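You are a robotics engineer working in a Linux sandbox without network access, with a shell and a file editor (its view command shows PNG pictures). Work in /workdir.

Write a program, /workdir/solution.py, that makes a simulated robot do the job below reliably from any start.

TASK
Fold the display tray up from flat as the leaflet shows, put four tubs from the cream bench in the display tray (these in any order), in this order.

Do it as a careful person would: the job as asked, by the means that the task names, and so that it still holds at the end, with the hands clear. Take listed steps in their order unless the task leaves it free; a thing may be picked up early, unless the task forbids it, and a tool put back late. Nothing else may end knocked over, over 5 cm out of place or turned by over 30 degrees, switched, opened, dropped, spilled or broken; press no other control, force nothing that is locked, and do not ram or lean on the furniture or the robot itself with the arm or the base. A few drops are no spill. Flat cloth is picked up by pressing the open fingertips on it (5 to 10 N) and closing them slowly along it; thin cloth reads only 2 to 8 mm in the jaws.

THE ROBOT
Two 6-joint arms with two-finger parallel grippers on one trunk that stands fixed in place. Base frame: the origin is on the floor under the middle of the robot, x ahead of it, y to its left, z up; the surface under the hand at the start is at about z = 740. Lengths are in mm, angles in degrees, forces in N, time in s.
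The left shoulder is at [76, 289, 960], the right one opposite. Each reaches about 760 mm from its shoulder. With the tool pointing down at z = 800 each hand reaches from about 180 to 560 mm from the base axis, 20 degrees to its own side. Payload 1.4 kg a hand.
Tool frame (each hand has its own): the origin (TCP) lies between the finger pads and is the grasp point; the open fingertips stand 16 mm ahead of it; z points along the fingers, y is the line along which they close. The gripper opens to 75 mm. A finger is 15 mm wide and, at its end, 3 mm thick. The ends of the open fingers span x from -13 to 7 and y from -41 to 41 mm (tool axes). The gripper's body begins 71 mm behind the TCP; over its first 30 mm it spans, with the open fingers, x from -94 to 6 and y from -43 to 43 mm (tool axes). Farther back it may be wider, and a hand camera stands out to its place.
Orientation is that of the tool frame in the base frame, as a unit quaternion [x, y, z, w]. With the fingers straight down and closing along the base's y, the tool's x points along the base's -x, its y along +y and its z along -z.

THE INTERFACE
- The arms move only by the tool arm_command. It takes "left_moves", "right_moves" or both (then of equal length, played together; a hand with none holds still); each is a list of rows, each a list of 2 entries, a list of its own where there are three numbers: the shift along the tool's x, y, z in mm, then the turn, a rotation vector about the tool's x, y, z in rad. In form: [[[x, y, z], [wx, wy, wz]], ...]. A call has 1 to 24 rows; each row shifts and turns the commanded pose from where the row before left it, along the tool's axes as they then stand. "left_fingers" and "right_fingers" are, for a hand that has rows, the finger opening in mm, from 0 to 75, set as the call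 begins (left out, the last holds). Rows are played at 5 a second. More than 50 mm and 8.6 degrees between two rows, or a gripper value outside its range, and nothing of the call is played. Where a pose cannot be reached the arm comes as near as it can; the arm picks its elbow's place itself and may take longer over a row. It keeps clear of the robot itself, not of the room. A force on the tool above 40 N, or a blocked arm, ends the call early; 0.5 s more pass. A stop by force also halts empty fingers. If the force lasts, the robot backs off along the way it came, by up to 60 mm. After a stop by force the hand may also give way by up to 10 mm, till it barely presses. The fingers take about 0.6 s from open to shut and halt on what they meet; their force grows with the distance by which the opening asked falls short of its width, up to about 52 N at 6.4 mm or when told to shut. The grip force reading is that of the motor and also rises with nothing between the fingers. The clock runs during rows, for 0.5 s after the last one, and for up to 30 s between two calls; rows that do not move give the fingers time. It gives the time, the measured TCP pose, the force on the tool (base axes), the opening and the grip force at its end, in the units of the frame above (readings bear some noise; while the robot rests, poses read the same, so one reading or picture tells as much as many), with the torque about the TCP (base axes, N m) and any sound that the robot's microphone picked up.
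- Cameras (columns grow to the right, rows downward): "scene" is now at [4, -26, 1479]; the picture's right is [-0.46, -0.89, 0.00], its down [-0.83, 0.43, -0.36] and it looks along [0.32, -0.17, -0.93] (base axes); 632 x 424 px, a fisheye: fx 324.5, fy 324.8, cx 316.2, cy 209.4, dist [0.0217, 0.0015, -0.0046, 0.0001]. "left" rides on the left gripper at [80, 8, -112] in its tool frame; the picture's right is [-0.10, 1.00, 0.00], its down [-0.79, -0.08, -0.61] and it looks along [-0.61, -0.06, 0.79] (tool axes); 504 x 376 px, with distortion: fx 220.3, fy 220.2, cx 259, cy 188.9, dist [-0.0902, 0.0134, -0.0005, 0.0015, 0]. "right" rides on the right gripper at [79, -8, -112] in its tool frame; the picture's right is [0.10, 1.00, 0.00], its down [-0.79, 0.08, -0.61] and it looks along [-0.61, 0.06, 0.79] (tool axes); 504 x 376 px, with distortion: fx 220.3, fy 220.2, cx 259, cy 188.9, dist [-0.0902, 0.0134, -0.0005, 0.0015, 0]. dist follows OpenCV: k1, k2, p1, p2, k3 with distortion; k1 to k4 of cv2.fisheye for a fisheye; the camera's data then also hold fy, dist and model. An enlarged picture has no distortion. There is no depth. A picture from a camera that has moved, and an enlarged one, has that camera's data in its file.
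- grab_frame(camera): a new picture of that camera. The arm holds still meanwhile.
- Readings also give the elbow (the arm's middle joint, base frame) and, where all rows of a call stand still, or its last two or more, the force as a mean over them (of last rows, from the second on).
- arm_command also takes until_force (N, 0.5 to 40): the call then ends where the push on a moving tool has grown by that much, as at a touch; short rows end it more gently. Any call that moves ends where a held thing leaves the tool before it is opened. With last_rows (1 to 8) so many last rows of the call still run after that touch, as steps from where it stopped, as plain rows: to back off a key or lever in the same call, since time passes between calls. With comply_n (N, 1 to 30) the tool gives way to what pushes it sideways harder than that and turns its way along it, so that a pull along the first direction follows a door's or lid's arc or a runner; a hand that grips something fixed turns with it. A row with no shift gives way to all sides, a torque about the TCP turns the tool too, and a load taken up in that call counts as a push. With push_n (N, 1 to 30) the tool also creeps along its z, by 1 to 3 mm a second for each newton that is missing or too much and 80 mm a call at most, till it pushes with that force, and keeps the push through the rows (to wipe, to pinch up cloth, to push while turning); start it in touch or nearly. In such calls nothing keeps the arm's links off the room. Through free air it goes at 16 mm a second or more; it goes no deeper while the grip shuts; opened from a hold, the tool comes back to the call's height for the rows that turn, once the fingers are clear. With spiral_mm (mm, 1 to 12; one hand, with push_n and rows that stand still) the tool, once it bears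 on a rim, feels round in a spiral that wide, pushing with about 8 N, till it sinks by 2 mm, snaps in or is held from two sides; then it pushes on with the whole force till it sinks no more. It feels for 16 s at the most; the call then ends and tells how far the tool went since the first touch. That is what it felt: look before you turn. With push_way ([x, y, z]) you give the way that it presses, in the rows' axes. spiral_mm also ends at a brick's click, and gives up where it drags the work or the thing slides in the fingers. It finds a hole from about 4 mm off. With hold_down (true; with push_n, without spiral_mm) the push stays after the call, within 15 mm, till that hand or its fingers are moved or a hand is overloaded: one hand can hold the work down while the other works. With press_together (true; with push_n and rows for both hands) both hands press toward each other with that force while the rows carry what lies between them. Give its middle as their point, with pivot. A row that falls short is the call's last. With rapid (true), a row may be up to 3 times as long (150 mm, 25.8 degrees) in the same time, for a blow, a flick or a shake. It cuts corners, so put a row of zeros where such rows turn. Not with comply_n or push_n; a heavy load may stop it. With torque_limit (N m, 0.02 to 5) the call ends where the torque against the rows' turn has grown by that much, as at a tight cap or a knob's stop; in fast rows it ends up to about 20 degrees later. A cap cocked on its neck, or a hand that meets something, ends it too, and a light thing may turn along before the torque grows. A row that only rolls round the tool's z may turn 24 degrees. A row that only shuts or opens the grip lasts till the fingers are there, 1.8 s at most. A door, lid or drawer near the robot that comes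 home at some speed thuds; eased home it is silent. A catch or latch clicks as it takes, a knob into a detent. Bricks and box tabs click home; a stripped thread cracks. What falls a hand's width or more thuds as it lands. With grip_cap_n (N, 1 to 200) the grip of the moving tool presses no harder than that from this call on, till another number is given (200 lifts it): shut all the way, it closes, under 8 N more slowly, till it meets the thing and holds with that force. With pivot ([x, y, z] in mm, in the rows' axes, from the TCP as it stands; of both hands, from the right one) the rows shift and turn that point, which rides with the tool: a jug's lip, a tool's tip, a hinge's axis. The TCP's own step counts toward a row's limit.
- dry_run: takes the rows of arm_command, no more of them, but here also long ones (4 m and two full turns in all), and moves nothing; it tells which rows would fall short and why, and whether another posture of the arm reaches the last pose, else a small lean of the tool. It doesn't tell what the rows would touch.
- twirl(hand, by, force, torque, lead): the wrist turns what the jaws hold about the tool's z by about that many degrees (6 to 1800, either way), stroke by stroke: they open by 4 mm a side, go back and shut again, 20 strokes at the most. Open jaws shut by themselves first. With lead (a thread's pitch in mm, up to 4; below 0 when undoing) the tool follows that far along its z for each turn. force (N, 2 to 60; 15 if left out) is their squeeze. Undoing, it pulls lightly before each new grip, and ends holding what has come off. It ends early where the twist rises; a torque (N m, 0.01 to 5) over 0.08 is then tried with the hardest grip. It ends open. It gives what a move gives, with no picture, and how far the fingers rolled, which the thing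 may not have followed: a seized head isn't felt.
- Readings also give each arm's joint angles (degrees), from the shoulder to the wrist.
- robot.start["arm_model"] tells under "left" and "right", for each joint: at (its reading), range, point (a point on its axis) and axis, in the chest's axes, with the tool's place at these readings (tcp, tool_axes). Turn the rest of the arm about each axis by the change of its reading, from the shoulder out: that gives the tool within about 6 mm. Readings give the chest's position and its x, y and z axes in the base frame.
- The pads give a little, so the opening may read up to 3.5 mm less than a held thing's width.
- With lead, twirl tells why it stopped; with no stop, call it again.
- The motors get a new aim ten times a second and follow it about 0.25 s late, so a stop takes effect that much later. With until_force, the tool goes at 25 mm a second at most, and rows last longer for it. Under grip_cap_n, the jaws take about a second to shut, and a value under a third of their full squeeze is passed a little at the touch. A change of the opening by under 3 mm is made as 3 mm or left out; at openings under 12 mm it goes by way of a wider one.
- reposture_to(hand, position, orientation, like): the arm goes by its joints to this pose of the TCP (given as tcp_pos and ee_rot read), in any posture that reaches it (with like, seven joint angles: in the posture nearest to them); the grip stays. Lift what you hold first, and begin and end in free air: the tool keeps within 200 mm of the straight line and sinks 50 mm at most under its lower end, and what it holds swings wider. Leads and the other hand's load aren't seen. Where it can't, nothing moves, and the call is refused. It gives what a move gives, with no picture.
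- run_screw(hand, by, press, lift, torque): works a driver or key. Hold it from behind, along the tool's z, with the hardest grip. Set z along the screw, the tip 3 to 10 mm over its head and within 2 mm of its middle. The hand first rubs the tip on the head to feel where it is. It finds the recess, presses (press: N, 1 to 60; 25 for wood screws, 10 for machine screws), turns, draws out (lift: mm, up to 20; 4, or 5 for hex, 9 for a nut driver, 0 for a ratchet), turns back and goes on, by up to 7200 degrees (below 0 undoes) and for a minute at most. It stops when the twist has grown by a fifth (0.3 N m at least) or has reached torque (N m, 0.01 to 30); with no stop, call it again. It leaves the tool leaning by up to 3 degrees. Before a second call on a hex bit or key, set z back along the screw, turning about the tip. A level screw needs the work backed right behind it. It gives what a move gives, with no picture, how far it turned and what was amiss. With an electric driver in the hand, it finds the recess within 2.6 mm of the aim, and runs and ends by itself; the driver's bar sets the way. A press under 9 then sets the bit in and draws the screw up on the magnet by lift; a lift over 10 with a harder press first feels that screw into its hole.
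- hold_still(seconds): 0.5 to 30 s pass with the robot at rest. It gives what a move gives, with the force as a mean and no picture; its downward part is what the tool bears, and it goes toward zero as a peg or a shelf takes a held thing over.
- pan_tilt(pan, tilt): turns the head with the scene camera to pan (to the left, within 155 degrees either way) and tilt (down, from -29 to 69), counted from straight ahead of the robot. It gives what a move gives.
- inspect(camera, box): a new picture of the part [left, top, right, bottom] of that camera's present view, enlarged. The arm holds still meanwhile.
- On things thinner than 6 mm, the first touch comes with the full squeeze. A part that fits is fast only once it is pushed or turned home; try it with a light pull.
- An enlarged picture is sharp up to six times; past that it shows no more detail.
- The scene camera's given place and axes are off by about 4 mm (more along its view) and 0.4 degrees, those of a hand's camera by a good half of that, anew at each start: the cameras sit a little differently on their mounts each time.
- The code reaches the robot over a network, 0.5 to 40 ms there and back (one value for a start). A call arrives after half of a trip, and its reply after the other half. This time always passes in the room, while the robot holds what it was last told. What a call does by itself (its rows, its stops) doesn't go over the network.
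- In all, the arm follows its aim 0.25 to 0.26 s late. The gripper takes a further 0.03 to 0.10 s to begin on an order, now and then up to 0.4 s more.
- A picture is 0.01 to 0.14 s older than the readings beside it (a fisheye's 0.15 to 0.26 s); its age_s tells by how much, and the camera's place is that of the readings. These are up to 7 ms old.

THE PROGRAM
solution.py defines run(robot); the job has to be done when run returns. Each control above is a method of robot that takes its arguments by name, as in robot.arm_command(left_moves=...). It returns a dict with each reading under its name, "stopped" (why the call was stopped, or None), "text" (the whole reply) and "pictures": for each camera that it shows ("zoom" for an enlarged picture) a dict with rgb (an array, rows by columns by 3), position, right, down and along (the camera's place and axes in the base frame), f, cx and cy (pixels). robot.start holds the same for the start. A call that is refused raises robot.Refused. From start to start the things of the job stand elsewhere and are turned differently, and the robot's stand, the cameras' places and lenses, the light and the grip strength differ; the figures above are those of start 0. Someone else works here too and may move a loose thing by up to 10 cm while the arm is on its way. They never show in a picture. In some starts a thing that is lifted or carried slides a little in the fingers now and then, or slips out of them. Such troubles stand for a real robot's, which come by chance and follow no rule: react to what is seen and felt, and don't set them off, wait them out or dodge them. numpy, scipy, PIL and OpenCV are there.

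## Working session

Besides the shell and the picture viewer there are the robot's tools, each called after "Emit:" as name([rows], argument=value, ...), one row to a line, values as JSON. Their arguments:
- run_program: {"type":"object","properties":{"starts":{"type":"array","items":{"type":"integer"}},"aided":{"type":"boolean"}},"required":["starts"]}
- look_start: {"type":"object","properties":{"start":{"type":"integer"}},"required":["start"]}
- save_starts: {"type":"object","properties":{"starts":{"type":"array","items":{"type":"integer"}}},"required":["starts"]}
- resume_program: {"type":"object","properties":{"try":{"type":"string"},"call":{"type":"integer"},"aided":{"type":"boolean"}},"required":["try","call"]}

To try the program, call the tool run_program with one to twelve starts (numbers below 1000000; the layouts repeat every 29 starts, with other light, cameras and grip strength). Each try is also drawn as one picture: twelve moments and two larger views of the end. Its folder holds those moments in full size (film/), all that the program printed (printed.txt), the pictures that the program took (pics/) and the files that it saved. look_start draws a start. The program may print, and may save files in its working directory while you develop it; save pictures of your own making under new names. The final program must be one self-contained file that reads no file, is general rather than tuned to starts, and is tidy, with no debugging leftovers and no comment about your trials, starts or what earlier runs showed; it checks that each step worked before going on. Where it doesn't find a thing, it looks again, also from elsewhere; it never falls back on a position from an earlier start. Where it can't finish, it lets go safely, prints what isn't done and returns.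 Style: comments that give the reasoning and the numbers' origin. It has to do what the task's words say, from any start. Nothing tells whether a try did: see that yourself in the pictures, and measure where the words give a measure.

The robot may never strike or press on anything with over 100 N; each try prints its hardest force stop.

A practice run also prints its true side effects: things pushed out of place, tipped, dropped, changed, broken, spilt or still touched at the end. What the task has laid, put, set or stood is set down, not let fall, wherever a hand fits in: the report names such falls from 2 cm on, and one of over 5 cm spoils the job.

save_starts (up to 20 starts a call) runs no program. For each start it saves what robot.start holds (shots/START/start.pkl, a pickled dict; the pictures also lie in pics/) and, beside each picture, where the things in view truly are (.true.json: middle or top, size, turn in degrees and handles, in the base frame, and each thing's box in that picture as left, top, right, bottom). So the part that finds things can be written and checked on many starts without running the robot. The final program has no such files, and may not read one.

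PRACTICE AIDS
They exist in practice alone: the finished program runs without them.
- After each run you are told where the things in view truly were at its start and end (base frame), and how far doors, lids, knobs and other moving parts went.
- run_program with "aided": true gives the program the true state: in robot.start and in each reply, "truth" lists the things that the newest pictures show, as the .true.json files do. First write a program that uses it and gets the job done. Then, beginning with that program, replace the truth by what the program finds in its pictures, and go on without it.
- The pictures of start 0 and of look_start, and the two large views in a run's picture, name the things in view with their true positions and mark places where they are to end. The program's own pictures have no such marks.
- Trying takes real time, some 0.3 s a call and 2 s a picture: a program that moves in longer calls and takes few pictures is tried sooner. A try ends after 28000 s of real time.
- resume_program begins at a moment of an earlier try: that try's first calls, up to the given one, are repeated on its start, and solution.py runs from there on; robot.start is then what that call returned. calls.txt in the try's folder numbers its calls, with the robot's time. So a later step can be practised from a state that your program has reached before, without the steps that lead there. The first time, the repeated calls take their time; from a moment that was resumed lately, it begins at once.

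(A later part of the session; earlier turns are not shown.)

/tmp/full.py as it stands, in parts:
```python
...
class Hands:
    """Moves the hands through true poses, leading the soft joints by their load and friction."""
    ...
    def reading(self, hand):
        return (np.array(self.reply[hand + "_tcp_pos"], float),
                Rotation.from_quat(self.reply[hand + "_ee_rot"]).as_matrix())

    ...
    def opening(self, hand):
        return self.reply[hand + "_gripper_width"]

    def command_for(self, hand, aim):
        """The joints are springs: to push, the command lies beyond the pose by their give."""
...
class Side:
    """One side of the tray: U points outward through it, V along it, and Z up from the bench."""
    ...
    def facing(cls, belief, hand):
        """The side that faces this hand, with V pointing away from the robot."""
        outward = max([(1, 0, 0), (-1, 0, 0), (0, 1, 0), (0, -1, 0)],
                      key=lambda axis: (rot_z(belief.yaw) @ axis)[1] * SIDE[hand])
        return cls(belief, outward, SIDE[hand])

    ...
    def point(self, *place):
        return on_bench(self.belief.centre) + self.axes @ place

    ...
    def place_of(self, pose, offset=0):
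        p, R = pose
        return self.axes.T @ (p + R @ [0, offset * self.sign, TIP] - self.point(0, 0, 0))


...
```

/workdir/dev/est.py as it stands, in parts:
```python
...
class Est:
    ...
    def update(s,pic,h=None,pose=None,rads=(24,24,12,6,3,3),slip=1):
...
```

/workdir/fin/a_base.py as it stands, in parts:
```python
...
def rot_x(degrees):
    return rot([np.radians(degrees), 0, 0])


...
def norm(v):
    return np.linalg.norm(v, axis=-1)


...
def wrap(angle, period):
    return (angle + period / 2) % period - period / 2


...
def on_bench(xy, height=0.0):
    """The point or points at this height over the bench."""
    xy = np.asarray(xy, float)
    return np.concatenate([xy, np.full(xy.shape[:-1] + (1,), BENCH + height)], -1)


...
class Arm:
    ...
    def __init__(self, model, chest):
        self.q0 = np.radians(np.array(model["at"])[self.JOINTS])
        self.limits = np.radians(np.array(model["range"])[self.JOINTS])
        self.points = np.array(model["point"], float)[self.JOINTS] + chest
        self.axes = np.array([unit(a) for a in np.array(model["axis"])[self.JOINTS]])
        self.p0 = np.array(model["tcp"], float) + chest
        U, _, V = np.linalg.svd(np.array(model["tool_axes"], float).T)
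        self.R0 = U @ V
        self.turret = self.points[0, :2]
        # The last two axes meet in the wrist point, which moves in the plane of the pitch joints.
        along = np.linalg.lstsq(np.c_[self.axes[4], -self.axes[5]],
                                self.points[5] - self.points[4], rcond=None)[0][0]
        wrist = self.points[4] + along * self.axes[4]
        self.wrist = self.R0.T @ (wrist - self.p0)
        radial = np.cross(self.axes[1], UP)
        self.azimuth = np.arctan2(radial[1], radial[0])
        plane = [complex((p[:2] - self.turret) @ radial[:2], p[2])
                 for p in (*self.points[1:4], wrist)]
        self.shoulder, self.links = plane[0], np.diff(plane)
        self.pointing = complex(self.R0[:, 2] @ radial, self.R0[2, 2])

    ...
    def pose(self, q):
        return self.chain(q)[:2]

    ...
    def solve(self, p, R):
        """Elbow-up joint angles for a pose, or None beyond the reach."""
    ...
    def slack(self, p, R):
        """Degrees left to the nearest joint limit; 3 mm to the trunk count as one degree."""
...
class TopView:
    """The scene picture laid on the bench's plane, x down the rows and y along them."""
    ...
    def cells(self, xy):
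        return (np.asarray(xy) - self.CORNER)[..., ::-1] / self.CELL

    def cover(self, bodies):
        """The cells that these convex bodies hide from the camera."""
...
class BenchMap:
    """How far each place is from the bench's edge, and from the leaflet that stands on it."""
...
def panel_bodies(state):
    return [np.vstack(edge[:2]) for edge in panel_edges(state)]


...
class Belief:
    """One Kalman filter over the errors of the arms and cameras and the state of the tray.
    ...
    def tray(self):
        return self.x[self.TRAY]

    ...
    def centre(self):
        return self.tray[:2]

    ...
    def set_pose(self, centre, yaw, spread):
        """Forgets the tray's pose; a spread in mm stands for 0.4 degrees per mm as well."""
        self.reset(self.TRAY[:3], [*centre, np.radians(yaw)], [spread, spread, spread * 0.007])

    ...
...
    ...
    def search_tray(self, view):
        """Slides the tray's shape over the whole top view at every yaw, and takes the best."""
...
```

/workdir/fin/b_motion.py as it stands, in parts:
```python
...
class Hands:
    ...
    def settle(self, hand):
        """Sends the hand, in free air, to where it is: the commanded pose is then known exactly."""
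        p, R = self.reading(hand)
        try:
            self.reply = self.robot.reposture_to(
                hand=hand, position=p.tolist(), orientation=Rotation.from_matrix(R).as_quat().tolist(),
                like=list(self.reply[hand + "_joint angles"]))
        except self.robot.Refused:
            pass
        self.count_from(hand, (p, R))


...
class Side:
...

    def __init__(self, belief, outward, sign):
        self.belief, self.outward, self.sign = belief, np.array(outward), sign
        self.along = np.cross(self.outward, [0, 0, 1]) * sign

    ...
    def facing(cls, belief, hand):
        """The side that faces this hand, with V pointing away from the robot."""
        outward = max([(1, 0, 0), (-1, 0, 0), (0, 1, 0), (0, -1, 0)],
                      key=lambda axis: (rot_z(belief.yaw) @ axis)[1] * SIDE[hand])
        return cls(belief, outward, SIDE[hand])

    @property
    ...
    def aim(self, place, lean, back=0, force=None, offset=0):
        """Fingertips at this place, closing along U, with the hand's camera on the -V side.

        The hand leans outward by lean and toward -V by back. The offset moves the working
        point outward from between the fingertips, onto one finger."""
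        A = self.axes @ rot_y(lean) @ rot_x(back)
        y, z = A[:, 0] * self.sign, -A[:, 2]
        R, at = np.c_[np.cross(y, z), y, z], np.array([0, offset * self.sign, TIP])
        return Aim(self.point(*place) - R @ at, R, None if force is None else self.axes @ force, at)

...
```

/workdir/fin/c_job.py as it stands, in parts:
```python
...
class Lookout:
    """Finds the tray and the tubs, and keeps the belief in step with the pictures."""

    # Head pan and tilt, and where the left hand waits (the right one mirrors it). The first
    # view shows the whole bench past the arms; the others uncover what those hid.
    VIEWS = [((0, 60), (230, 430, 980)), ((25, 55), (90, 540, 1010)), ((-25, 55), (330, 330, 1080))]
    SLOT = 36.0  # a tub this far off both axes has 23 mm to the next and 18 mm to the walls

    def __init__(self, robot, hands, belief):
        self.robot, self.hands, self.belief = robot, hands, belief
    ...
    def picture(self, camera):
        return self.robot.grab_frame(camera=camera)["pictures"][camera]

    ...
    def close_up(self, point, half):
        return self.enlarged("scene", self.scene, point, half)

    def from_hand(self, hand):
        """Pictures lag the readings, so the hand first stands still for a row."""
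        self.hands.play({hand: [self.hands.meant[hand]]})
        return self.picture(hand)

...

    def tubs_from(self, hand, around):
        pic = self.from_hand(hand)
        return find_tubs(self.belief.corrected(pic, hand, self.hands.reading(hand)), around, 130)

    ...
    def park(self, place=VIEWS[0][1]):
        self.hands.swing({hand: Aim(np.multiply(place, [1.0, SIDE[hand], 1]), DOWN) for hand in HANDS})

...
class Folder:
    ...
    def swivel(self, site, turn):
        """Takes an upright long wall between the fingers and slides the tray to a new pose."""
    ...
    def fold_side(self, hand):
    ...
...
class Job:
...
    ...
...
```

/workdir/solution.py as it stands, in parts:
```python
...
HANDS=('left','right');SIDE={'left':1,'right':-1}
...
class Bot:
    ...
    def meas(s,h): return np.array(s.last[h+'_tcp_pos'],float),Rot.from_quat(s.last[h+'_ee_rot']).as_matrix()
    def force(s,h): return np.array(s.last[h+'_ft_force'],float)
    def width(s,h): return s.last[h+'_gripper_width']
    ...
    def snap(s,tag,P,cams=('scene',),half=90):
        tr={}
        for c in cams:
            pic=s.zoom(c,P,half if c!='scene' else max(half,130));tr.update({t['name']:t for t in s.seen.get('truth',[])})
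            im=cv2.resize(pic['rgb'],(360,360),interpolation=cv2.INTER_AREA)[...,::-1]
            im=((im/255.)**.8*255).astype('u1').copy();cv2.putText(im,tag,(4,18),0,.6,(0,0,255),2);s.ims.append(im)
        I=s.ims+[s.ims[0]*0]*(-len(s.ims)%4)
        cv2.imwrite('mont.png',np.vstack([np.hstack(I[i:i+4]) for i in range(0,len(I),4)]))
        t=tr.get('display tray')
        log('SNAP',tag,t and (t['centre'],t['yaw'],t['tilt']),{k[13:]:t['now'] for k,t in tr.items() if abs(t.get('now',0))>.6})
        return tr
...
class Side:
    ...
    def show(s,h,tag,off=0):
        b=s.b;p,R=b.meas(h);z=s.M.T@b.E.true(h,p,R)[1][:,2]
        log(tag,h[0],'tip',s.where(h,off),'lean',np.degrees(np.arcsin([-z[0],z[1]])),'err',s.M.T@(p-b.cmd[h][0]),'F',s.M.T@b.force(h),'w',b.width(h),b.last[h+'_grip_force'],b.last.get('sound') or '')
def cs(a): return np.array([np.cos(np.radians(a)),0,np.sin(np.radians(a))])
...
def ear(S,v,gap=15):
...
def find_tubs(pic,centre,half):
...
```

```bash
        angle = self.lookout.angle_of(name, hand, 30, 112)
        if angle is not None and angle > least:
            self.folded.add(name)

    def over_fold(self, hand, side):
        """A crease rests at 0.6 times (its peak less 15 degrees): 161 leave the wall upright."""
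        hands, pivot, peak = self.hands, np.array([WALL_CREASE, 0, CARD / 2]), 161

        def at(angle, force):
            # The slanting fingers first scoop up the edge; from 80 degrees their tips push the face.
            scoop = WALL * toward(angle) - 15 * toward(60) + 6 * toward(-30)
            push = 37 * toward(angle) + 4 * toward(angle - 90)
            share = np.clip((angle - 55) / 25, 0, 1)
            return side.aim(pivot + scoop + (push - scoop) * share, 30, force=force * toward(angle + 90))

        hands.grip(hand, 0)
        hands.move({hand: [side.aim((145, 0, 75), 30), side.aim((138, 0, 10), 30)]})
        # The crease takes 5.5 N here. From 144 degrees the ears meet the end flaps and have to
        # bend back, which takes up to 22 N.
        hands.move({hand: [at(25, 0), *(at(a, 5.5) for a in range(30, 141, 10)), at(148, 12), at(157, 22)]},
                   step=8)
        angle = 157
        for _ in range(4):
            u, _, z = side.place_of(hands.pose(hand)) - pivot
            missing = peak - np.degrees(np.arctan2(z, u)) % 360
            if missing < 1.2:
                break
            angle += min(0.7 * missing, 4)
            hands.move({hand: at(angle, 22 + 1.1 * (angle - 157))}, step=4)
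        hands.move({hand: [*(at(a, 0) for a in range(150, 79, -10)), side.aim((125, 0, 90), 30)]}, step=12)

    def fold_ear(self, hand, side, way):
        """Sweeps the far (1) or near (-1) ear from bent back to 150 degrees; it rests near 85."""
        def at(angle, height=15, force=0):
            def by_angle(*values):
                return np.interp(angle, (0, 90, 150), values)

            c, _, s = toward(angle)
            radius, crease = by_angle(52, 54, 47), by_angle(90, 85, 78)
            # The fingers widen upward, so they meet the ear's top edge ahead of their tips.
            # Leaning back stands their slanting side upright for the near ear.
            back = 20 if way > 0 else np.interp(angle, (20, 70), (0, 20))
            lead = 15 if way > 0 else np.interp(angle, (20, 70), (28, 13))
            lead *= np.interp(angle, (-80, -10), (0, 1))
            return side.aim((crease - radius * s, way * (EAR_CREASE + radius * c + lead), height),
                            by_angle(20, 12, 8), back, force * np.array([-c, -way * s, 0]))

        self.hands.move({hand: [at(-80, 90), at(-80)]}, fingers={hand: 0})
        self.hands.move({hand: [at(angle, force=1.5) for angle in range(-70, 151, 10)]}, step=12)
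        self.hands.move({hand: [at(130), at(120, 50), at(120, 95)]}, step=15)

    def stand_wall(self, hand, side):
        """Folding an ear drags its wall outward; a push to just past upright undoes that."""
        self.hands.move({hand: [side.aim((125, 0, 95), 25), side.aim((115, 0, 30), 25)]})
        self.hands.move({hand: side.aim((86, 0, 30), 25, force=(-4, 0, 0))}, step=8)
        self.hands.move({hand: [side.aim((112, 0, 32), 25), side.aim((135, 0, 100), 25)]}, step=20)
        self.belief.set_hinge(("wall", side.outward[1]), 84, spread=2)

    def fold_end(self, hand):
        side = Side.facing(self.belief, hand)
        end = side.outward[0]
        self.pin(hand, side)
        heard = self.hands.clicks
        try:
            if self.belief.hinge("outer", end) < 80:
                self.lift_edge(hand, side, ("outer", end), END_CREASE, FLAP, press=6, pull=2.5)
                self.raise_end(hand, side)
                self.roll_over(hand, side)
                self.tuck(hand, side)
            self.press_home(hand, side)
        finally:
            self.clicks[end] += self.hands.clicks - heard
        self.unpin(hand, side)

    def raise_end(self, hand, side):
        """Scoops up the whole end flap, as a long wall, till it stands against the ears."""
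        pivot = np.array([END_CREASE, 0, CARD / 2])

        def at(angle, force):
            scoop = FLAP * toward(angle) - 12 * toward(65) + 6 * toward(-25)
            push = 84 * toward(angle) + 4 * toward(angle - 90)
            share = np.clip((angle - 55) / 25, 0, 1)
            return side.aim(pivot + scoop + (push - scoop) * share, 25, force=force * toward(angle + 90))

        self.hands.grip(hand, 0)
        self.hands.move({hand: [side.aim((212, 0, 100), 25), side.aim((208, 0, 20), 25)]})
        self.hands.move({hand: [side.aim((202, 0, 6.5), 25), at(10, 0)]}, step=8)
        self.hands.move({hand: [at(angle, 2.5) for angle in np.linspace(15, 90, 12)]}, step=12)

    def roll_over(self, hand, side):
        """The inner finger rolls the flap over the ears and sweeps the inner wall down.

        The fingers grip the card so well that a pinch at a wide angle would lock and pull
        the top strip open. So they close only as fast as the inner wall comes round."""
        fold = np.array([86, 0, WALL + CARD])

        def inner(place, opening, force, lean=0):
            return side.aim(place, lean, force=force, offset=-opening / 2)

        arc = [inner(fold + 32 * toward(a) + 4 * toward(a - 90), 44, 7 * toward(a + 90),
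                     np.interp(a, (90, 180), (25, 0))) for a in (125, 135, 145, 160, 175)]
        self.hands.move({hand: [*arc, inner((57, 0, 35), 44, (0, 0, -6))]}, step=6, fingers={hand: 44})
        # The holder eases off, lest the two hands work against each other through the tray.
        for opening, place, force in ((34, (62, 0, 25), (3, 0, -3)), (26, (68, 0, 18), (4, 0, -3))):
            self.hands.move({hand: inner(place, opening, force), OTHER[hand]: self.pinning(side, 12)},
                            step=6, fingers={hand: opening})

    def tuck(self, hand, side):
        """Pinches the two walls together, then strokes down so that the tabs enter their slots."""
        hands = self.hands
        hands.move({hand: [side.aim((84.5, 0, 17), 0)] * 7}, fingers={hand: 0}, grip_cap_n=30)
        if not 6 < hands.opening(hand) < 18:  # outer wall, ear and inner wall make 10 mm
            raise Interrupted("the end wall did not close over the ears")
        u, _, z = side.place_of(hands.pose(hand))
        hands.grip(hand, 0, force=11, rows=3)
        for force in (10, 22):
            hands.move({hand: [side.aim((u, 0, z - 3), 0, force=(0, 0, -force))] * 2}, step=5)
        hands.move({hand: side.aim(side.place_of(hands.pose(hand)), 0)}, step=5)
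        hands.grip(hand, 60)
        hands.move({hand: side.aim((84, 0, 80), 0)}, step=15)

    def press_home(self, hand, side):
        """12 N on the fold seat the tabs; with much more the fingertips slide off it."""
        hands = self.hands
        hands.move({hand: side.aim((83, 0, 80), 0)})
        hands.grip(hand, 0)
        hands.move({hand: side.aim((83, 0, 60), 0)}, step=15)
        hands.move({hand: [side.aim((83, 0, WALL + 4), 0, force=(0, 0, -f)) for f in (2, 6, 12, 12)]}, step=4)
        hands.move({hand: [side.aim((83, 0, 62), 0), side.aim((100, 0, 110), 5)]}, step=15)


# ---------------------------------------------------------------- the job

class Job:
    """Chooses each next step from what was last seen."""

    # Tries allowed for each kind of step: two or three times as many as it needs.
    TRIES = {"calibrate": 3, "stand_aside": 12, "drag": 10, "fold_side": 6, "swivel": 5,
             "fold_end": 8, "stand_in_tray": 12}

    def __init__(self, robot):
        chest = np.array(robot.start["chest position"], float)
        arms = {hand: Arm(robot.start["arm_model"][hand], chest) for hand in HANDS}
        self.belief = belief = Belief(arms)
        self.hands = hands = Hands(robot, arms, belief)
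        self.lookout = lookout = Lookout(robot, hands, belief)
        self.porter, self.folder = Porter(hands, lookout, belief), Folder(hands, lookout, belief)
        self.site, self.tries = None, Counter()

    def work(self):
        while True:
            self.lookout.survey(self.folder.clicks, complete=self.tray_complete())
            step, *details = self.next_step()
            if step is None:
                return
            self.tries[step.__name__] += 1
            if self.tries[step.__name__] > self.TRIES[step.__name__]:
                raise Unfinished(f"{step.__name__} did not succeed")
            try:
                step(*details)
            except Interrupted as reason:
                print(f"{step.__name__} was interrupted: {reason}")
                self.back_off()

    def end_locked(self, end):
        """Both tabs were heard to click home, and the end is seen to have stayed shut."""
        return self.folder.clicks[end] >= 2 and self.belief.hinge("outer", end) > 80

    def tray_complete(self):
        return self.end_locked(-1) and self.end_locked(1)

    def side_folded(self, sy):
        return {("wall", sy), ("ear", sy, -1), ("ear", sy, 1)} <= self.folder.folded

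    def next_step(self):
        belief, lookout, folder = self.belief, self.lookout, self.folder
        if self.site is None:
            return (self.calibrate,)
        if self.tray_complete():
            if len(lookout.filled) == 4:
                return (None,)
            return (self.stand_in_tray,)
        for tub in lookout.tubs:
            if self.room_at(tub[None])[0] < 0:
                return self.stand_aside, tub
        # The long walls face left and right at a yaw of 0, and the ends at 90 degrees.
        sides_done = self.side_folded(-1) and self.side_folded(1)
        turn = wrap((90 if sides_done else 0) - belief.yaw, 180)
        slack = 2 if folder.folded else 1  # once begun, the tray is not shifted for a trifle
        if norm(belief.centre - self.site) > 16 * slack or abs(turn) > 5 * slack:
            return folder.swivel if folder.folded else folder.drag, self.site, turn
        for hand in HANDS:
            sx, sy, _ = Side.facing(belief, hand).outward
            if not sides_done and not self.side_folded(sy):
                return folder.fold_side, hand
            if sides_done and not self.end_locked(sx):
                return folder.fold_end, hand

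    def calibrate(self):
        for hand in HANDS:
            self.hands.settle(hand)
        self.lookout.calibrate()
        self.site = self.choose_site()

    def choose_site(self):
        """Within the patch where both hands reach all their poses, the place with most room."""
        bench = self.lookout.bench
        places = grid((430, 0), 40, 5)
        # The base (88 mm) and the fingers at the flaps' ends (205 mm) need the bench under them.
        room = np.min([bench.to_edge(places) - 88, bench.to_leaflet(places) - 205,
                       *(bench.to_edge(places + [0, y]) - 10 for y in (-205, 205))], axis=0)
        return places[np.argmax(np.minimum(room, 35) - 0.3 * norm(places - (430, 0)))]

    def room_at(self, places):
        """How far tubs would be from what the turning blank and the folding hands sweep.

        The blank reaches 205 mm from its middle and a hand at its ends 270; to these come a
        tub's radius and some 40 mm for the scatter of the slides."""
        beside = (np.abs(places - self.site) - [150, 335]).max(1)
        return np.minimum(distance_to_segment(places, self.belief.centre, self.site) - 275, beside)

    def stand_aside(self, tub):
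        bench, places = self.lookout.bench, grid((400, 0), 520, 10)
        good = (self.room_at(places) > 15) & (bench.to_edge(places) > 45) & (bench.to_leaflet(places) > 70)
        for other in self.lookout.tubs:
            good &= (norm(places - other) > 100) | (other is tub)
        places = places[good]
        # Near by, and where a hand reaches it upright: 280 to 430 mm from its turret.
        reach = np.min([norm(places - arm.turret) for arm in self.hands.arms.values()], axis=0)
        cost = norm(places - tub) + 2 * np.maximum(np.abs(reach - 355) - 75, 0)
        self.porter.carry(tub, places[np.argsort(cost)[:60:6]], floor=0)

    def stand_in_tray(self):
        """The nearest tub goes first, and the far slots are filled before the near ones."""
        lookout = self.lookout
        if not lookout.tubs:
            raise Interrupted("no other tub is seen standing on the bench")
        tub = min(lookout.tubs, key=lambda place: norm(place - self.belief.centre))
        self.porter.carry(tub, sorted(lookout.free, key=lambda slot: norm(slot - tub) - 1.5 * slot[0]), CARD)

    def back_off(self):
        """Lets go of whatever the fingers pinch and draws both hands up out of the work."""
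        hands = self.hands
        for hand in sorted(HANDS, key=lambda hand: -hands.opening(hand)):
            for _ in range(3):
                try:
                    if 1 < hands.opening(hand) < 58:
                        hands.grip(hand, 60, rows=2)
                    p, R = hands.pose(hand)
                    if p[2] < BENCH + 130:
                        p = p - 20 * R[:, 2]
                        hands.move({hand: [Aim(p, R), Aim(on_bench(p[:2], 135), R)]}, step=15)
                    break
                except Interrupted:
                    continue
            hands.settle(hand)

    def report(self):
        """What is still to do."""
        left = [f"long wall {i} and its ears" for i, sy in ((1, -1), (2, 1)) if not self.side_folded(sy)]
        left += [f"end wall {i}" for i, end in ((1, -1), (2, 1)) if not self.end_locked(end)]
        return ", ".join(left + [f"{4 - len(self.lookout.filled)} of the tubs"])


def run(robot):
    job = Job(robot)
    try:
        job.work()
        print("Done: the tray is folded and locked, and the four tubs stand in it.")
    except (Unfinished, Interrupted, robot.Refused) as reason:
        job.back_off()
        print(f"Stopped, because {reason}. Not done: {job.report()}.")
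E
python3 - <<'E'
import re
s=open('fin/a_base.py').read()
s=s.replace("from scipy.ndimage import map_coordinates","from scipy.ndimage import map_coordinates, maximum_filter1d")
s=s.replace('''        fit[norm(places - rough) < 42] = 0
    return tubs
''','''        fit[norm(places - rough) < 42] = 0
    return tubs


def lid_shows(pic, places):
    """Whether a tub stands at each place in the tray, where the walls hide its foot.

    Only the near half of the lid counts: behind the far half, the next tub may show."""
    ring = tub_rings(pic, orangeness(pic["rgb"]), places)
    return sum(ring(radius, TUB_HEIGHT + CARD, np.arange(110, 251, 20)) for radius in (6, 14)) > 1.3
''')
s=s.replace('''    def see_tray(self, pic, hand=None, reading=None):
        """Fits the silhouette, coarse to fine. A fit that is poor or far-fetched is refused."""''','''    def see_tray(self, pic, hand=None, reading=None, least=0.35):
        """Fits the silhouette, coarse to fine. A fit is refused if less than the least share of
        the outline was found, or if it lies more than nine standard deviations off."""''')
s=s.replace("if self.quality[0] < 0.3 or","if self.quality[0] < least or")
s=s.replace('''        column, row = np.round(view.cells(self.centre)).astype(int)
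''','''        middle = view.places.mean((0, 1))
        column, row = np.round(view.cells(middle)).astype(int)
''')
s=s.replace("panel_bodies(np.r_[self.centre, np.radians(yaw), self.tray[3:]])","panel_bodies(np.r_[middle, np.radians(yaw), self.tray[3:]])")
s=s.replace('''        pic, teal = self.corrected(pic), tealness(pic["rgb"])
        state, fits = self.tray, []''','''        teal, state, fits = tealness(pic["rgb"]), self.tray, []''')
s=s.replace('''    def measure_hinge(self''','''    def classify_end(self, view, end):
        """Tells by the teal that it shows whether an end is shut, half rolled or lying open."""
        names = [(part, end) for part in ("outer", "top", "inner")]
        shapes = [(90, 90, 90), (50, 50, 67), *((angle, 5, 5) for angle in range(0, 61, 10))]
        evidence, scores = np.where(view.teal, 1, -1), []
        for shape in shapes:
            state = self.tray
            state[[3 + HINGES.index(name) for name in names]] = np.radians(shape)
            scores.append((evidence * view.cover(panel_bodies(state))).sum())
        best = int(np.argmax(scores))
        for name, angle in zip(names, shapes[best]):
            self.set_hinge(name, angle, spread=6 if best else 1)

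    def measure_hinge(self''')
open('fin/a_base.py','w').write(s)
E
cat fin/a_base.py fin/b_motion.py fin/c_job.py > /tmp/full.py; python3 -m pyflakes /tmp/full.py 2>&1 | head; python3 -c "exec(open('/tmp/full.py').read())"; wc /tmp/full.py; python3 --version
```

```text
python3.13: No module named pyflakes
 1618  9731 77549 /tmp/full.py
Python 3.13.15
```

```bash
cd /workdir; cat > mock.py <<'E'
import pickle,sys,inspect as I
exec(''.join(open(f'fin/{f}.py').read() for f in('a_base','b_motion','c_job')))
np.set_printoptions(precision=1,suppress=True,linewidth=160)
class Mock:
    Refused=KeyError
    def __init__(s,n=3):
        s.start=pickle.load(open(f'shots/{n}/start.pkl','rb'));s.r=dict(s.start);s.worst={};s.t=0
        s.c={h:(np.array(s.r[h+'_tcp_pos'],float),Rotation.from_quat(s.r[h+'_ee_rot']).as_matrix()) for h in HANDS}
    def arm_command(s,**kw):
        st=[f.function for f in I.stack(0)[1:6]];name=[f for f in st if f not in('play','move','swing','grip')][0]
        n=max(len(kw.get(h+'_moves',[])) for h in HANDS);s.t+=n/5+.5
        for i in range(n):
            for h in HANDS:
                if h+'_moves' not in kw:continue
                d,w=kw[h+'_moves'][i];assert norm(d)<50 and norm(w)<.15,(name,d,w)
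                p,R=s.c[h];s.c[h]=(p+R@d,R@rot(w));k=(name,h[0]);sl=s.job.hands.arms[h].slack(*s.c[h])
                s.worst[k]=min(s.worst.get(k,99),sl)
        for h in HANDS:
            s.r[h+'_tcp_pos']=s.c[h][0];s.r[h+'_ee_rot']=Rotation.from_matrix(s.c[h][1]).as_quat()
            if h+'_fingers' in kw:s.r[h+'_gripper_width']={'tuck':10,'swivel':2.5,'pick':46}.get(name,0) if kw[h+'_fingers']==0 else kw[h+'_fingers']
        s.r['text']='';s.r['stopped']=None;return dict(s.r)
def fresh(c,yaw,n=3):
    m=Mock(n);j=m.job=Job(m);b=j.belief;b.set_pose(c,yaw,1);L=j.lookout
    L.confirm_tray=lambda h:0;L.tray_from=lambda h:1;L.angle_of=lambda *a:85
    j.hands.reaches_=j.hands.reaches;L.park();return m,j
if __name__=='__main__':
  for cx in(370,390,410,430,450,470,490):
    for cy in(0,40):
      for dyaw in (0,):
        m,j=fresh((cx,cy),dyaw);err=''
        try:
            for h in HANDS:j.folder.fold_side(h);j.lookout.park()
            j.folder.swivel(np.array([cx,cy]),90);j.lookout.park();j.belief.set_pose((cx,cy),90+dyaw,1)
            for h in HANDS:j.folder.fold_end(h);j.lookout.park()
        except Interrupted as e:err=str(e)
        print(cx,cy,round(m.t),err,' '.join('%s/%s=%.0f'%(*k,v) for k,v in m.worst.items() if v<5))
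E
time python3 mock.py
```

```text
370 0 256  
370 40 256  fold_ear/l=3
390 0 256  
390 40 258  
410 0 258  
410 40 258  Traceback (most recent call last):
  File "/workdir/mock.py", line 33, in <module>
    j.folder.swivel(np.array([cx,cy]),90);j.lookout.park();j.belief.set_pose((cx,cy),90+dyaw,1)
                                          ~~~~~~~~~~~~~~^^
  File "<string>", line 957, in park
  File "<string>", line 838, in swing
  File "<string>", line 800, in play
  File "/workdir/mock.py", line 15, in arm_command
    d,w=kw[h+'_moves'][i];assert norm(d)<50 and norm(w)<.15,(name,d,w)
                                 ^^^^^^^^^^^^^^^^^^^^^^^^^^
AssertionError: ('park', [59.97781033774987, 183.05962083991724, -141.37187206681102], [0.4697962368398516, 0.2129070959393004, 1.5215119261931258])

real	0m10.690s
user	0m10.747s
sys	0m0.060s
```

```bash
cd /workdir; cat > t.py <<'E'
exec(open('mock.py').read().split("if __name__")[0])
cx,cy=430,0
m,j=fresh((cx,cy),0)
j.folder.folded={('wall',1),('wall',-1)}
old=j.hands.row
def row(h,pose):
    q=j.hands.arms[h].solve(*pose);r=old(h,pose);print(h,pose[0],None if q is None else np.degrees(q),round(j.hands.arms[h].slack(*pose)),round(norm(r[0])));return r
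j.hands.row=row
j.folder.swivel(np.array([cx,cy]),90);j.lookout.park()
E
python3 t.py 2>&1 | awk 'NR%4==0' | head -60
```

```text
right [ 307.3 -353.8  940.5] [ -8.9  -1.7 114.6  58.8  92.8  -9. ] 22 31
right [ 347.4 -237.4  905.3] [ 13.4   1.2 120.1  42.1  95.5  13.4] 27 33
right [ 331.7 -102.4  878.1] [ 35.8   4.2 125.5  25.3  98.3  35.7] 31 36
right [354.3 -95.7 830.2] [ 34.4  14.5 126.   14.4  97.7  34.4] 38 13
right [378.2 -88.5 779.4] [ 33.1  26.5 123.6   4.7  97.2  33.3] 46 15
right [392.9 -92.6 780.6] [ 30.2  27.9 121.2   4.5  91.7  22.6] 50 6
right [420.5 -99.3 780.6] [ 25.7  32.3 113.4   8.8  82.5   3.9] 59 7
right [448.8 -98.  780.6] [ 23.   38.6 101.6  17.8  74.8 -13.8] 70 7
right [475.7 -88.7 780.6] [ 22.2  46.7  86.1  30.6  69.1 -30.9] 57 7
right [498.8 -72.2 780.6] [ 22.8  57.1  65.9  46.9  65.4 -47.6] 41 7
right [516.4 -49.9 780.6] [ 24.5  73.5  33.2  70.1  63.7 -63.7] 18 7
right [522.7 -67.6 817.4] None -99 15
right [ 352.9 -262.6  967.4] [ 6.2 14.3 91.3 74.  89.7  5.8] 14 35
right [ 294.7 -375.4  978.1] [-15.2   3.4 101.5  74.9  89.9 -15.4] 13 30
left [230.  429.9 980. ] [-31.2  -4.8 109.2  75.6  90.  -31.2] 12 0
left [230.  429.9 980. ] [-31.2  -4.8 109.2  75.6  90.  -31.2] 12 0
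left [230.  429.9 980. ] [-31.2  -4.8 109.2  75.6  90.  -31.2] 12 0
    j.folder.swivel(np.array([cx,cy]),90);j.lookout.park()
  File "<string>", line 800, in play
```

```bash
cd /workdir; python3 - <<'E'
s=open('fin/a_base.py').read()
s=s.replace('''        self.points = np.array(model["point"]''','''        self.limits[2, 0] += np.radians(20)  # a straighter elbow has no reach in reserve
        self.points = np.array(model["point"]''')
open('fin/a_base.py','w').write(s)
E
time python3 mock.py
```

```text
370 0 256  
370 40 257  fold_ear/l=3
390 0 256  
390 40 258  
410 0 258  
410 40 258  
430 0 260  
430 40 260  
450 0 263  swivel/r=4
450 40 262  
470 0 263  fold_ear/r=-2 fold_ear/l=-2
470 40 264  fold_ear/r=-99 tuck/r=1 press_home/r=0
490 0 268  fold_ear/r=-99 fold_ear/l=-99 tuck/r=2 press_home/r=1 tuck/l=2 press_home/l=0Traceback (most recent call last):
  File "/workdir/mock.py", line 34, in <module>
    for h in HANDS:j.folder.fold_end(h);j.lookout.park()
                                        ~~~~~~~~~~~~~~^^
  File "<string>", line 958, in park
  File "<string>", line 839, in swing
  File "<string>", line 801, in play
  File "/workdir/mock.py", line 15, in arm_command
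    d,w=kw[h+'_moves'][i];assert norm(d)<50 and norm(w)<.15,(name,d,w)
                                 ^^^^^^^^^^^^^^^^^^^^^^^^^^
AssertionError: ('park', [126.77008532261281, -123.36026485987585, -103.76023021109323], [0.07895412454450698, -0.005233829928972491, -0.009618326088778752])

real	0m22.881s
user	0m22.567s
sys	0m0.142s
```

```bash
cd /workdir; cat > t.py <<'E'
exec(open('mock.py').read().split("if __name__")[0])
for cx,cy in((485,40),(375,-40)):
  m,j=fresh((cx,cy),0)
  old=j.hands.move
  def move(aims,**kw):
    name=I.stack(0)[1].function
    for h,L in aims.items():
        for a in [L] if isinstance(L,Aim) else L:
            c=j.hands.command_for(h,a);arm=j.hands.arms[h];sl=arm.slack(*c)
            if sl<6:q=arm.solve(*c);print(cx,name,h,Side.facing(j.belief,h).place_of(a[:2]),round(sl),None if q is None else np.degrees(q))
    j.hands.meant.update({h:j.hands.command_for(h,L if isinstance(L,Aim) else L[-1]) for h,L in aims.items()})
    for h in aims:p,R=j.hands.meant[h];m.c[h]=j.hands.sent[h]=(p,R);m.r[h+'_tcp_pos']=p;m.r[h+'_ee_rot']=Rotation.from_matrix(R).as_quat()
    if kw.get('grip_cap_n')==30:m.r[h+'_gripper_width']=10
    j.hands.reply=dict(m.r)
  j.hands.move=move;j.hands.swing=move
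  for h in HANDS:j.folder.fold_side(h)
  j.belief.set_pose((cx,cy),90,1)
  for h in HANDS:j.folder.fold_end(h)
E
python3 t.py 2>&1 | head -70
```

```text
485 lift_edge right [72.1  0.  35. ] 2 [29.5 77.3 24.2 71.5 77.8 31.5]
485 lift_edge right [67.5  0.  38.6] -99 None
485 fold_ear right [116.  140.7  15. ] -99 None
485 fold_ear right [107.8 146.7  15. ] -99 None
485 fold_ear right [ 99.  151.2  15. ] -99 None
485 fold_ear right [ 90. 152.  15.] -99 None
485 fold_ear right [ 80.4 151.4  15. ] -99 None
485 fold_ear right [ 71.  149.3  15. ] -99 None
485 fold_ear right [ 62.  145.6  15. ] -99 None
485 fold_ear right [ 53.8 140.5  15. ] -99 None
485 fold_ear right [ 46.5 134.1  15. ] -99 None
485 fold_ear right [ 40.5 126.7  15. ] -99 None
485 fold_ear right [ 35.8 118.3  15. ] -99 None
485 fold_ear right [ 32.6 109.3  15. ] -99 None
485 fold_ear right [ 31. 100.  15.] -99 None
485 fold_ear right [31.8 90.8 15. ] -99 None
485 fold_ear right [37.8 74.8 95. ] -99 None
485 fold_ear left [ 99.  151.2  15. ] 0 [10.1 81.9 21.6 52.1 74.2 17.1]
485 fold_ear left [ 90. 152.  15.] -99 None
485 fold_ear left [ 80.4 151.4  15. ] -99 None
485 fold_ear left [ 71.  149.3  15. ] -99 None
485 fold_ear left [ 62.  145.6  15. ] -99 None
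485 fold_ear left [ 53.8 140.5  15. ] -99 None
485 fold_ear left [ 46.5 134.1  15. ] 2 [17.1 80.5 23.8 52.5 81.  21.6]
485 roll_over right [79.2  0.  63.6] 2 [27.6 74.8 23.7 78.8 85.  27.9]
485 roll_over right [76.5  0.  57.2] -99 None
485 roll_over right [79.  0. 35.] -99 None
485 roll_over right [79.  0. 25.] -99 None
485 roll_over right [81.  0. 18.] -99 None
485 tuck right [84.5  0.  17. ] -99 None
485 tuck right [84.5  0.  17. ] -99 None
485 tuck right [84.5  0.  17. ] -99 None
485 tuck right [84.5  0.  17. ] -99 None
485 tuck right [84.5  0.  17. ] -99 None
485 tuck right [84.5  0.  17. ] -99 None
485 tuck right [84.5  0.  17. ] -99 None
485 tuck right [84.5  0.  14. ] -99 None
485 tuck right [84.5  0.  14. ] -99 None
485 tuck right [84.5  0.  14. ] -99 None
485 tuck right [84.5  0.  14. ] -99 None
485 tuck right [84.5  0.  14. ] -99 None
485 tuck right [84.  0. 80.] -99 None
485 press_home right [83.  0. 80.] -99 None
485 press_home right [83.  0. 60.] -99 None
485 press_home right [83.  0. 52.] -99 None
485 press_home right [83.  0. 52.] -99 None
485 press_home right [83.  0. 52.] -99 None
485 press_home right [83.  0. 52.] -99 None
485 press_home right [83.  0. 62.] -99 None
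485 press_home right [100.   0. 110.] -99 None
375 fold_ear right [ 107.8 -157.9   15. ] 5 [ 24.1  13.4 149.8   8.2  70.8  25.7]
375 fold_ear right [  99.  -164.2   15. ] 5 [ 26.9  13.  150.5   6.8  71.3  28.6]
375 fold_ear right [  90. -165.   15.] 6 [ 29.   13.4 149.9   6.1  71.8  30.9]
```

```bash
cd /workdir; python3 - <<'E'
s=open('fin/b_motion.py').read()
s=s.replace('''    def __init__(self, belief, outward, sign):
        self.belief, self.outward, self.sign = belief, np.array(outward), sign
''','''    def __init__(self, belief, outward, sign, stretch=0):
        self.belief, self.outward, self.sign, self.stretch = belief, np.array(outward), sign, stretch
''')
s=s.replace('''        return cls(belief, outward, SIDE[hand])
''','''        # Upright, a hand serves a tray up to 475 mm from its turret. Each degree of lean
        # toward the robot adds 2.5 mm to that, as the wrist is 160 mm up the tool.
        distance = norm(belief.centre - belief.arms[hand].turret)
        return cls(belief, outward, SIDE[hand], max(distance - 475, 0) / 2.5)
''')
s=s.replace("rot_x(back)","rot_x(back + self.stretch)")
open('fin/b_motion.py','w').write(s)
s=open('mock.py').read()
s=s.replace("for cx in(370,390,410,430,450,470,490)","for cx in(365,450,470,490)").replace("for dyaw in (0,)","for dyaw in (-8,8)").replace("for cy in(0,40)","for cy in(0,50)")
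open('mock.py','w').write(s)
E
time python3 mock.py
```

```text
365 0 255  
365 0 256  
365 50 257  
365 50 256  fold_ear/l=-3
450 0 262  swivel/r=1
450 0 262  swivel/l=1
450 50 266  
450 50 264  
470 0 266  
470 0 266  
470 50 270  fold_ear/l=-99
470 50 268  
490 0 271  
490 0 272  
490 50 275  
490 50 273  park/l=1 swivel/l=-5
real	0m27.388s
user	0m27.205s
sys	0m0.165s
```

```bash
cd /workdir; python3 - <<'E'
s=open('fin/c_job.py').read()
old=s[s.index("            # The fingers widen upward, so they meet"):s.index("            lead *= np.interp(angle, (-80, -10), (0, 1))")]
new='''            # The fingers meet the ear's top edge, 33 mm above their tips, and so ahead of them.
            # Leaning back gives reach for the far ear, and for the near one it stands the
            # fingers' slanting side upright, which would else ride up over the ear.
            if way > 0:
                back = 20 + max(self.belief.centre[0] - 440, 0) / 2.5
                lead = 3 + 33 * np.tan(np.radians(back + side.stretch))
            else:
                back = np.interp(angle, (20, 70), (0, 20)) - side.stretch
                lead = np.interp(angle, (20, 70), (28, 13))
'''
s=s.replace(old,new)
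open('fin/c_job.py','w').write(s)
E
cat > dev/hooks.py <<'E'


# ======== development hooks
import sys as _sys,pickle as _pk,time as _time,base64 as _b64,zlib as _zl
np.set_printoptions(precision=1,suppress=True,linewidth=200)
_LOG=open('log.txt','w')
def log(*a): print(*a,file=_LOG,flush=True)
def print(*a,_p=print,**k):
    _p(*a,**k)
    if 'file' not in k: log('PRINT',*a)
class Count:
    def __init__(s,r,n=0):s.r=r;s.start=r.start;s.n=n;s.Refused=r.Refused;s.truth=[];s.t=0
    def __getattr__(s,k):
        f=getattr(s.r,k)
        def g(**kw):
            s.n+=1;r=f(**kw);s.t=r.get('t',s.t)
            if r.get('pictures'):s.truth=r.get('truth',[])
            if k=='reposture_to':log('reposture',kw['hand'],np.array(r[kw['hand']+'_tcp_pos'])-kw['position'],r['stopped'])
            return r
        return g
def _caller():
    f=_sys._getframe(2)
    while f.f_code.co_name in('play','move','swing','grip','_play','from_hand'):f=f.f_back
    return f.f_code.co_name
def _truth(tubs=False):
    T=JOB.hands.robot.truth;t=[t for t in T if t['name']=='display tray']
    s=' '.join('%s=%.0f'%(''.join(w[0] for w in t['name'][13:].split()),t['now']) for t in sorted(T,key=lambda t:t['name']) if abs(t.get('now',0))>1.6)
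    if t:s='(%.0f,%.0f,%.0f|%.0f%s) '%(*t[0]['centre'],wrap(t[0]['yaw'],180),' tilt %s'%t[0]['tilt'] if t[0]['tilt'] else '')+s
    if tubs:s+=' tubs '+' '.join('(%.0f,%.0f,%.0f%s)'%(*t['centre'],' T%s'%t['tilt'] if t['tilt'] else '') for t in T if t['name']=='tub')
    return s
_IMS=[]
def _snap(tag,cam='scene',P=None,half=130):
    L=JOB.lookout;b=JOB.belief
    if P is None:P=on_bench(b.centre,30)
    pic=L.close_up(P,half) if cam=='scene' else L.picture(cam)
    im=cv2.resize(pic['rgb'],(300,300),interpolation=cv2.INTER_AREA)[...,::-1].copy();cv2.putText(im,tag,(4,16),0,.5,(0,0,255),2);_IMS.append(im)
    k=(len(_IMS)-1)//20;I=_IMS[20*k:];I=I+[I[0]*0]*(-len(I)%5)
    cv2.imwrite('mont%d.png'%k,np.vstack([np.hstack(I[i:i+5]) for i in range(0,len(I),5)]))
    log('   SNAP',len(_IMS)-1,tag,_truth())
QUIET={'park','calibrate','tray_from','tubs_from','angle_of'}
_count=Counter()
def _play(self,paths,_old=Hands.play,**kw):
    name=_caller();_count[name]+=1
    try:_old(self,paths,**kw)
    except Interrupted as e:
        log('!!',name,e,[l for l in self.reply['text'].split('\n') if 'reach' in l or 'left the' in l]);_line(self,paths,name);_snap('!!'+name);raise
    if name not in QUIET:_line(self,paths,name)
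    if name in TRACE:
        h=list(paths)[0];S=Side.facing(self.belief,h);_snap(name,P=S.point(60,0,30),half=110)
def _line(self,paths,name):
    for h in paths:
        S=Side.facing(self.belief,h);A=S.axes;p,R=self.reading(h);z=A.T@self.pose(h)[1][:,2]
        heard=[l for l in self.reply['text'].split('\n') if l.startswith('heard')]
        log('%4d %5.0f %-11s'%(self.robot.n,self.robot.t,name),h[0],S.place_of(self.pose(h)),'L',np.degrees(np.arcsin([-z[0],z[1]])).round().astype(int),'e',A.T@(p-self.meant[h][0]),'F',(A.T@self.reply[h+'_ft_force']).round().astype(int),'w',self.opening(h),self.reply[h+'_grip_force'],*heard)
Hands.play=_play
def _see(self,pic,hand=None,*a,_old=Belief.see_tray,**k):
    self.quality=(0,0);r=_old(self,pic,hand,*a,**k)
    log('   see',hand or 'scene',bool(r),'q %.2f m %.0f'%self.quality,self.centre,'%.1f'%wrap(self.yaw,180),np.degrees(self.tray[3:]).round().astype(int) if self.tray[3:].max()>.01 else '','| T',_truth());return r
Belief.see_tray=_see
def _tips(self,*a,_old=Belief.see_fingertips):
    r=_old(self,*a)
    if not r:log('   no tips',a[1])
    return r
Belief.see_fingertips=_tips
def _angle(self,name,*a,_old=Lookout.angle_of):
    r=_old(self,name,*a);log('   angle',name,r and round(r),'| T',_truth());return r
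Lookout.angle_of=_angle
def _tubs(self,hand,around,_old=Lookout.tubs_from):
    r=_old(self,hand,around);log('   tubs',hand,around,'->',*r,'| T',_truth(True).split('tubs')[1]);return r
Lookout.tubs_from=_tubs
def _locate(self,complete,_old=Lookout.locate_tubs):
    _old(self,complete);log('   found',*self.tubs,'filled',len(self.filled),'| T',_truth(True).split('tubs')[1])
Lookout.locate_tubs=_locate
def _parts(j):return dict(job=j,belief=j.belief,hands=j.hands,lookout=j.lookout,folder=j.folder,porter=j.porter)
def _save(j,name):
    skip=('robot','belief','hands','lookout','folder','porter','arms','bench','scene','reply')
    d={k:{a:v for a,v in o.__dict__.items() if a not in skip} for k,o in _parts(j).items()}
    d['reply']={k:v for k,v in j.hands.reply.items() if k not in('pictures','truth')};d['start']=j.hands.robot.model
    d['scene']={**j.lookout.scene,'rgb':np.zeros(j.lookout.scene['rgb'].shape,'u1')};B=j.lookout.bench;d['bench']=(B.edge.round().astype('i2'),B.leaflet.round().astype('i2'));d['n']=j.hands.robot.n
    open('%d.state'%d['n'],'wb').write(_zl.compress(_pk.dumps(d)))
def _next(self,_old=Job.next_step):
    _save(self,'');r=_old(self)
    log('STEP',self.hands.robot.n,'t %.0f'%self.hands.robot.t,'real %.0f'%(_time.time()-_T0),r[0] and r[0].__name__,*r[1:],'site',self.site)
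    if r[0] and r[0].__name__==STOP:raise SystemExit
    return r
Job.next_step=_next
def _init(self,robot,_old=Job.__init__):
    global JOB;JOB=self
    if not BLOB:robot.model={k:robot.start[k] for k in('arm_model','chest position')};return _old(self,robot)
    d=_pk.loads(_zl.decompress(_b64.b64decode(BLOB)));robot.model=d['start'];robot.start={**d['reply'],**d['start']};robot.n=d['n'];_old(self,robot)
    for k,o in _parts(self).items():o.__dict__.update(d[k])
    L=self.lookout;L.scene=d['scene'];L.bench=B=BenchMap.__new__(BenchMap);B.edge,B.leaflet=(a.astype('f4') for a in d['bench']);B.view=TopView.__new__(TopView)
    self.tries.clear()
_run=run
def run(robot):
    global _T0;_T0=_time.time();robot=Count(robot)
    try:
        if 'experiment' in globals():experiment(Job(robot))
        else:_run(robot)
    except SystemExit:pass
    log('END t %.0f real %.0f'%(robot.t,_time.time()-_T0))
E
cat > mk.py <<'E'
# python3 mk.py [final] [trace=a,b] [stop=step] [from=RUN:CALL] [exp=NAME]
import sys,base64
o=dict(a.split('=') if '=' in a else (a,1) for a in sys.argv[1:])
s=''.join(open(f'fin/{f}.py').read() for f in('a_base','b_motion','c_job'))
if 'final' not in o:
    blob=None
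    if 'from' in o:r,n=o['from'].split(':');blob=base64.b64encode(open(f'runs/{r}/{n}.state','rb').read())
    s+='\nTRACE=%r\nSTOP=%r\nBLOB=%r\n'%(o.get('trace','').split(','),o.get('stop'),blob)+open('dev/hooks.py').read()
    if 'exp' in o:s+=open(f'dev/{o["exp"]}.py').read()
compile(s,'s','exec');open('solution.py','w').write(s)
E
cat > t.py <<'E'
exec(open('mock.py').read().split("if __name__")[0])
import glob,json,time
I2=[]
for r in('012_start24','010_start27','026_start10','026_start3','005_start5','018_start8'):
    f=sorted(glob.glob(f'runs/{r}/pics/*scene.json'))
    if not f:continue
    f=f[0];p={k:np.array(v) if isinstance(v,list) else v for k,v in json.load(open(f)).items()};p['rgb']=cv2.imread(f[:-4]+'png')[...,::-1].copy()
    m=Mock();j=Job(m);b=j.belief;t=time.time();v=TopView(p);b.search_tray(v);t1=time.time();ok=b.see_tray(p);B=BenchMap(v,v.cover(panel_bodies(b.tray)));j.lookout.bench=B
    tubs=find_tubs(p,(450,0),600);site=j.choose_site();print(r,b.centre,round(b.yaw),ok,b.quality,site,*tubs,round(t1-t,1),round(time.time()-t1,1))
    im=v.rgb.copy();im[np.abs(B.edge)<5]=(255,0,0);im[np.abs(B.leaflet)<3]=(0,0,255)
    for q in tubs+[site]:cv2.circle(im,tuple(v.cells(q).astype(int)),6,(255,0,255))
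    I2.append(cv2.resize(im[::-1,::-1,::-1],None,fx=1.5,fy=1.5))
cv2.imwrite('m.png',np.vstack([np.hstack((I2+I2)[i:i+3]) for i in(0,3)]))
E
python3 t.py
```

```text
012_start24 [407.2   3.1] 78 True (np.float64(0.9390862944162437), np.float64(3.9165031959201007)) [430.   0.] [325.2 251.2] [ 319.9 -288.2] [ 485.5 -281.6] 0.2 0.1
010_start27 [424.2  20.2] 66 True (np.float64(0.8629441624365483), np.float64(0.7239610743906549)) [430.   0.] [ 466.3 -303.7] [ 313.2 -267.7] [287.7 254.7] 0.1 0.1
026_start10 [478.  -74.3] -91 True (np.float64(1.0), np.float64(0.34224208987835114)) [430.   0.] [508.9 245.3] [ 389.7 -307.9] [404.6 195.1] [ 500.2 -456.7] 0.1 0.1
026_start3 [438.3 -35.4] -13 True (np.float64(0.7085427135678392), np.float64(2.4123624835252775)) [430.   0.] [494.4 243.7] [ 367.9 -240.1] [572.5 368. ] 0.1 0.1
005_start5 [ 504.7 -120.8] 36 True (np.float64(0.9846938775510204), np.float64(0.807421533221738)) [430.   0.] [ 399.2 -375.3] [530.5 136.1] [ 523.6 -375.3] [645.  161.2] 0.2 0.1
018_start8 [373.7 -23.6] 82 True (np.float64(0.7614213197969543), np.float64(1.896943783193003)) [390.  40.] [406.1 283.1] [ 289.  -269.6] [295.9 283.9] [ 493.8 -334.8] 0.1 0.1
```

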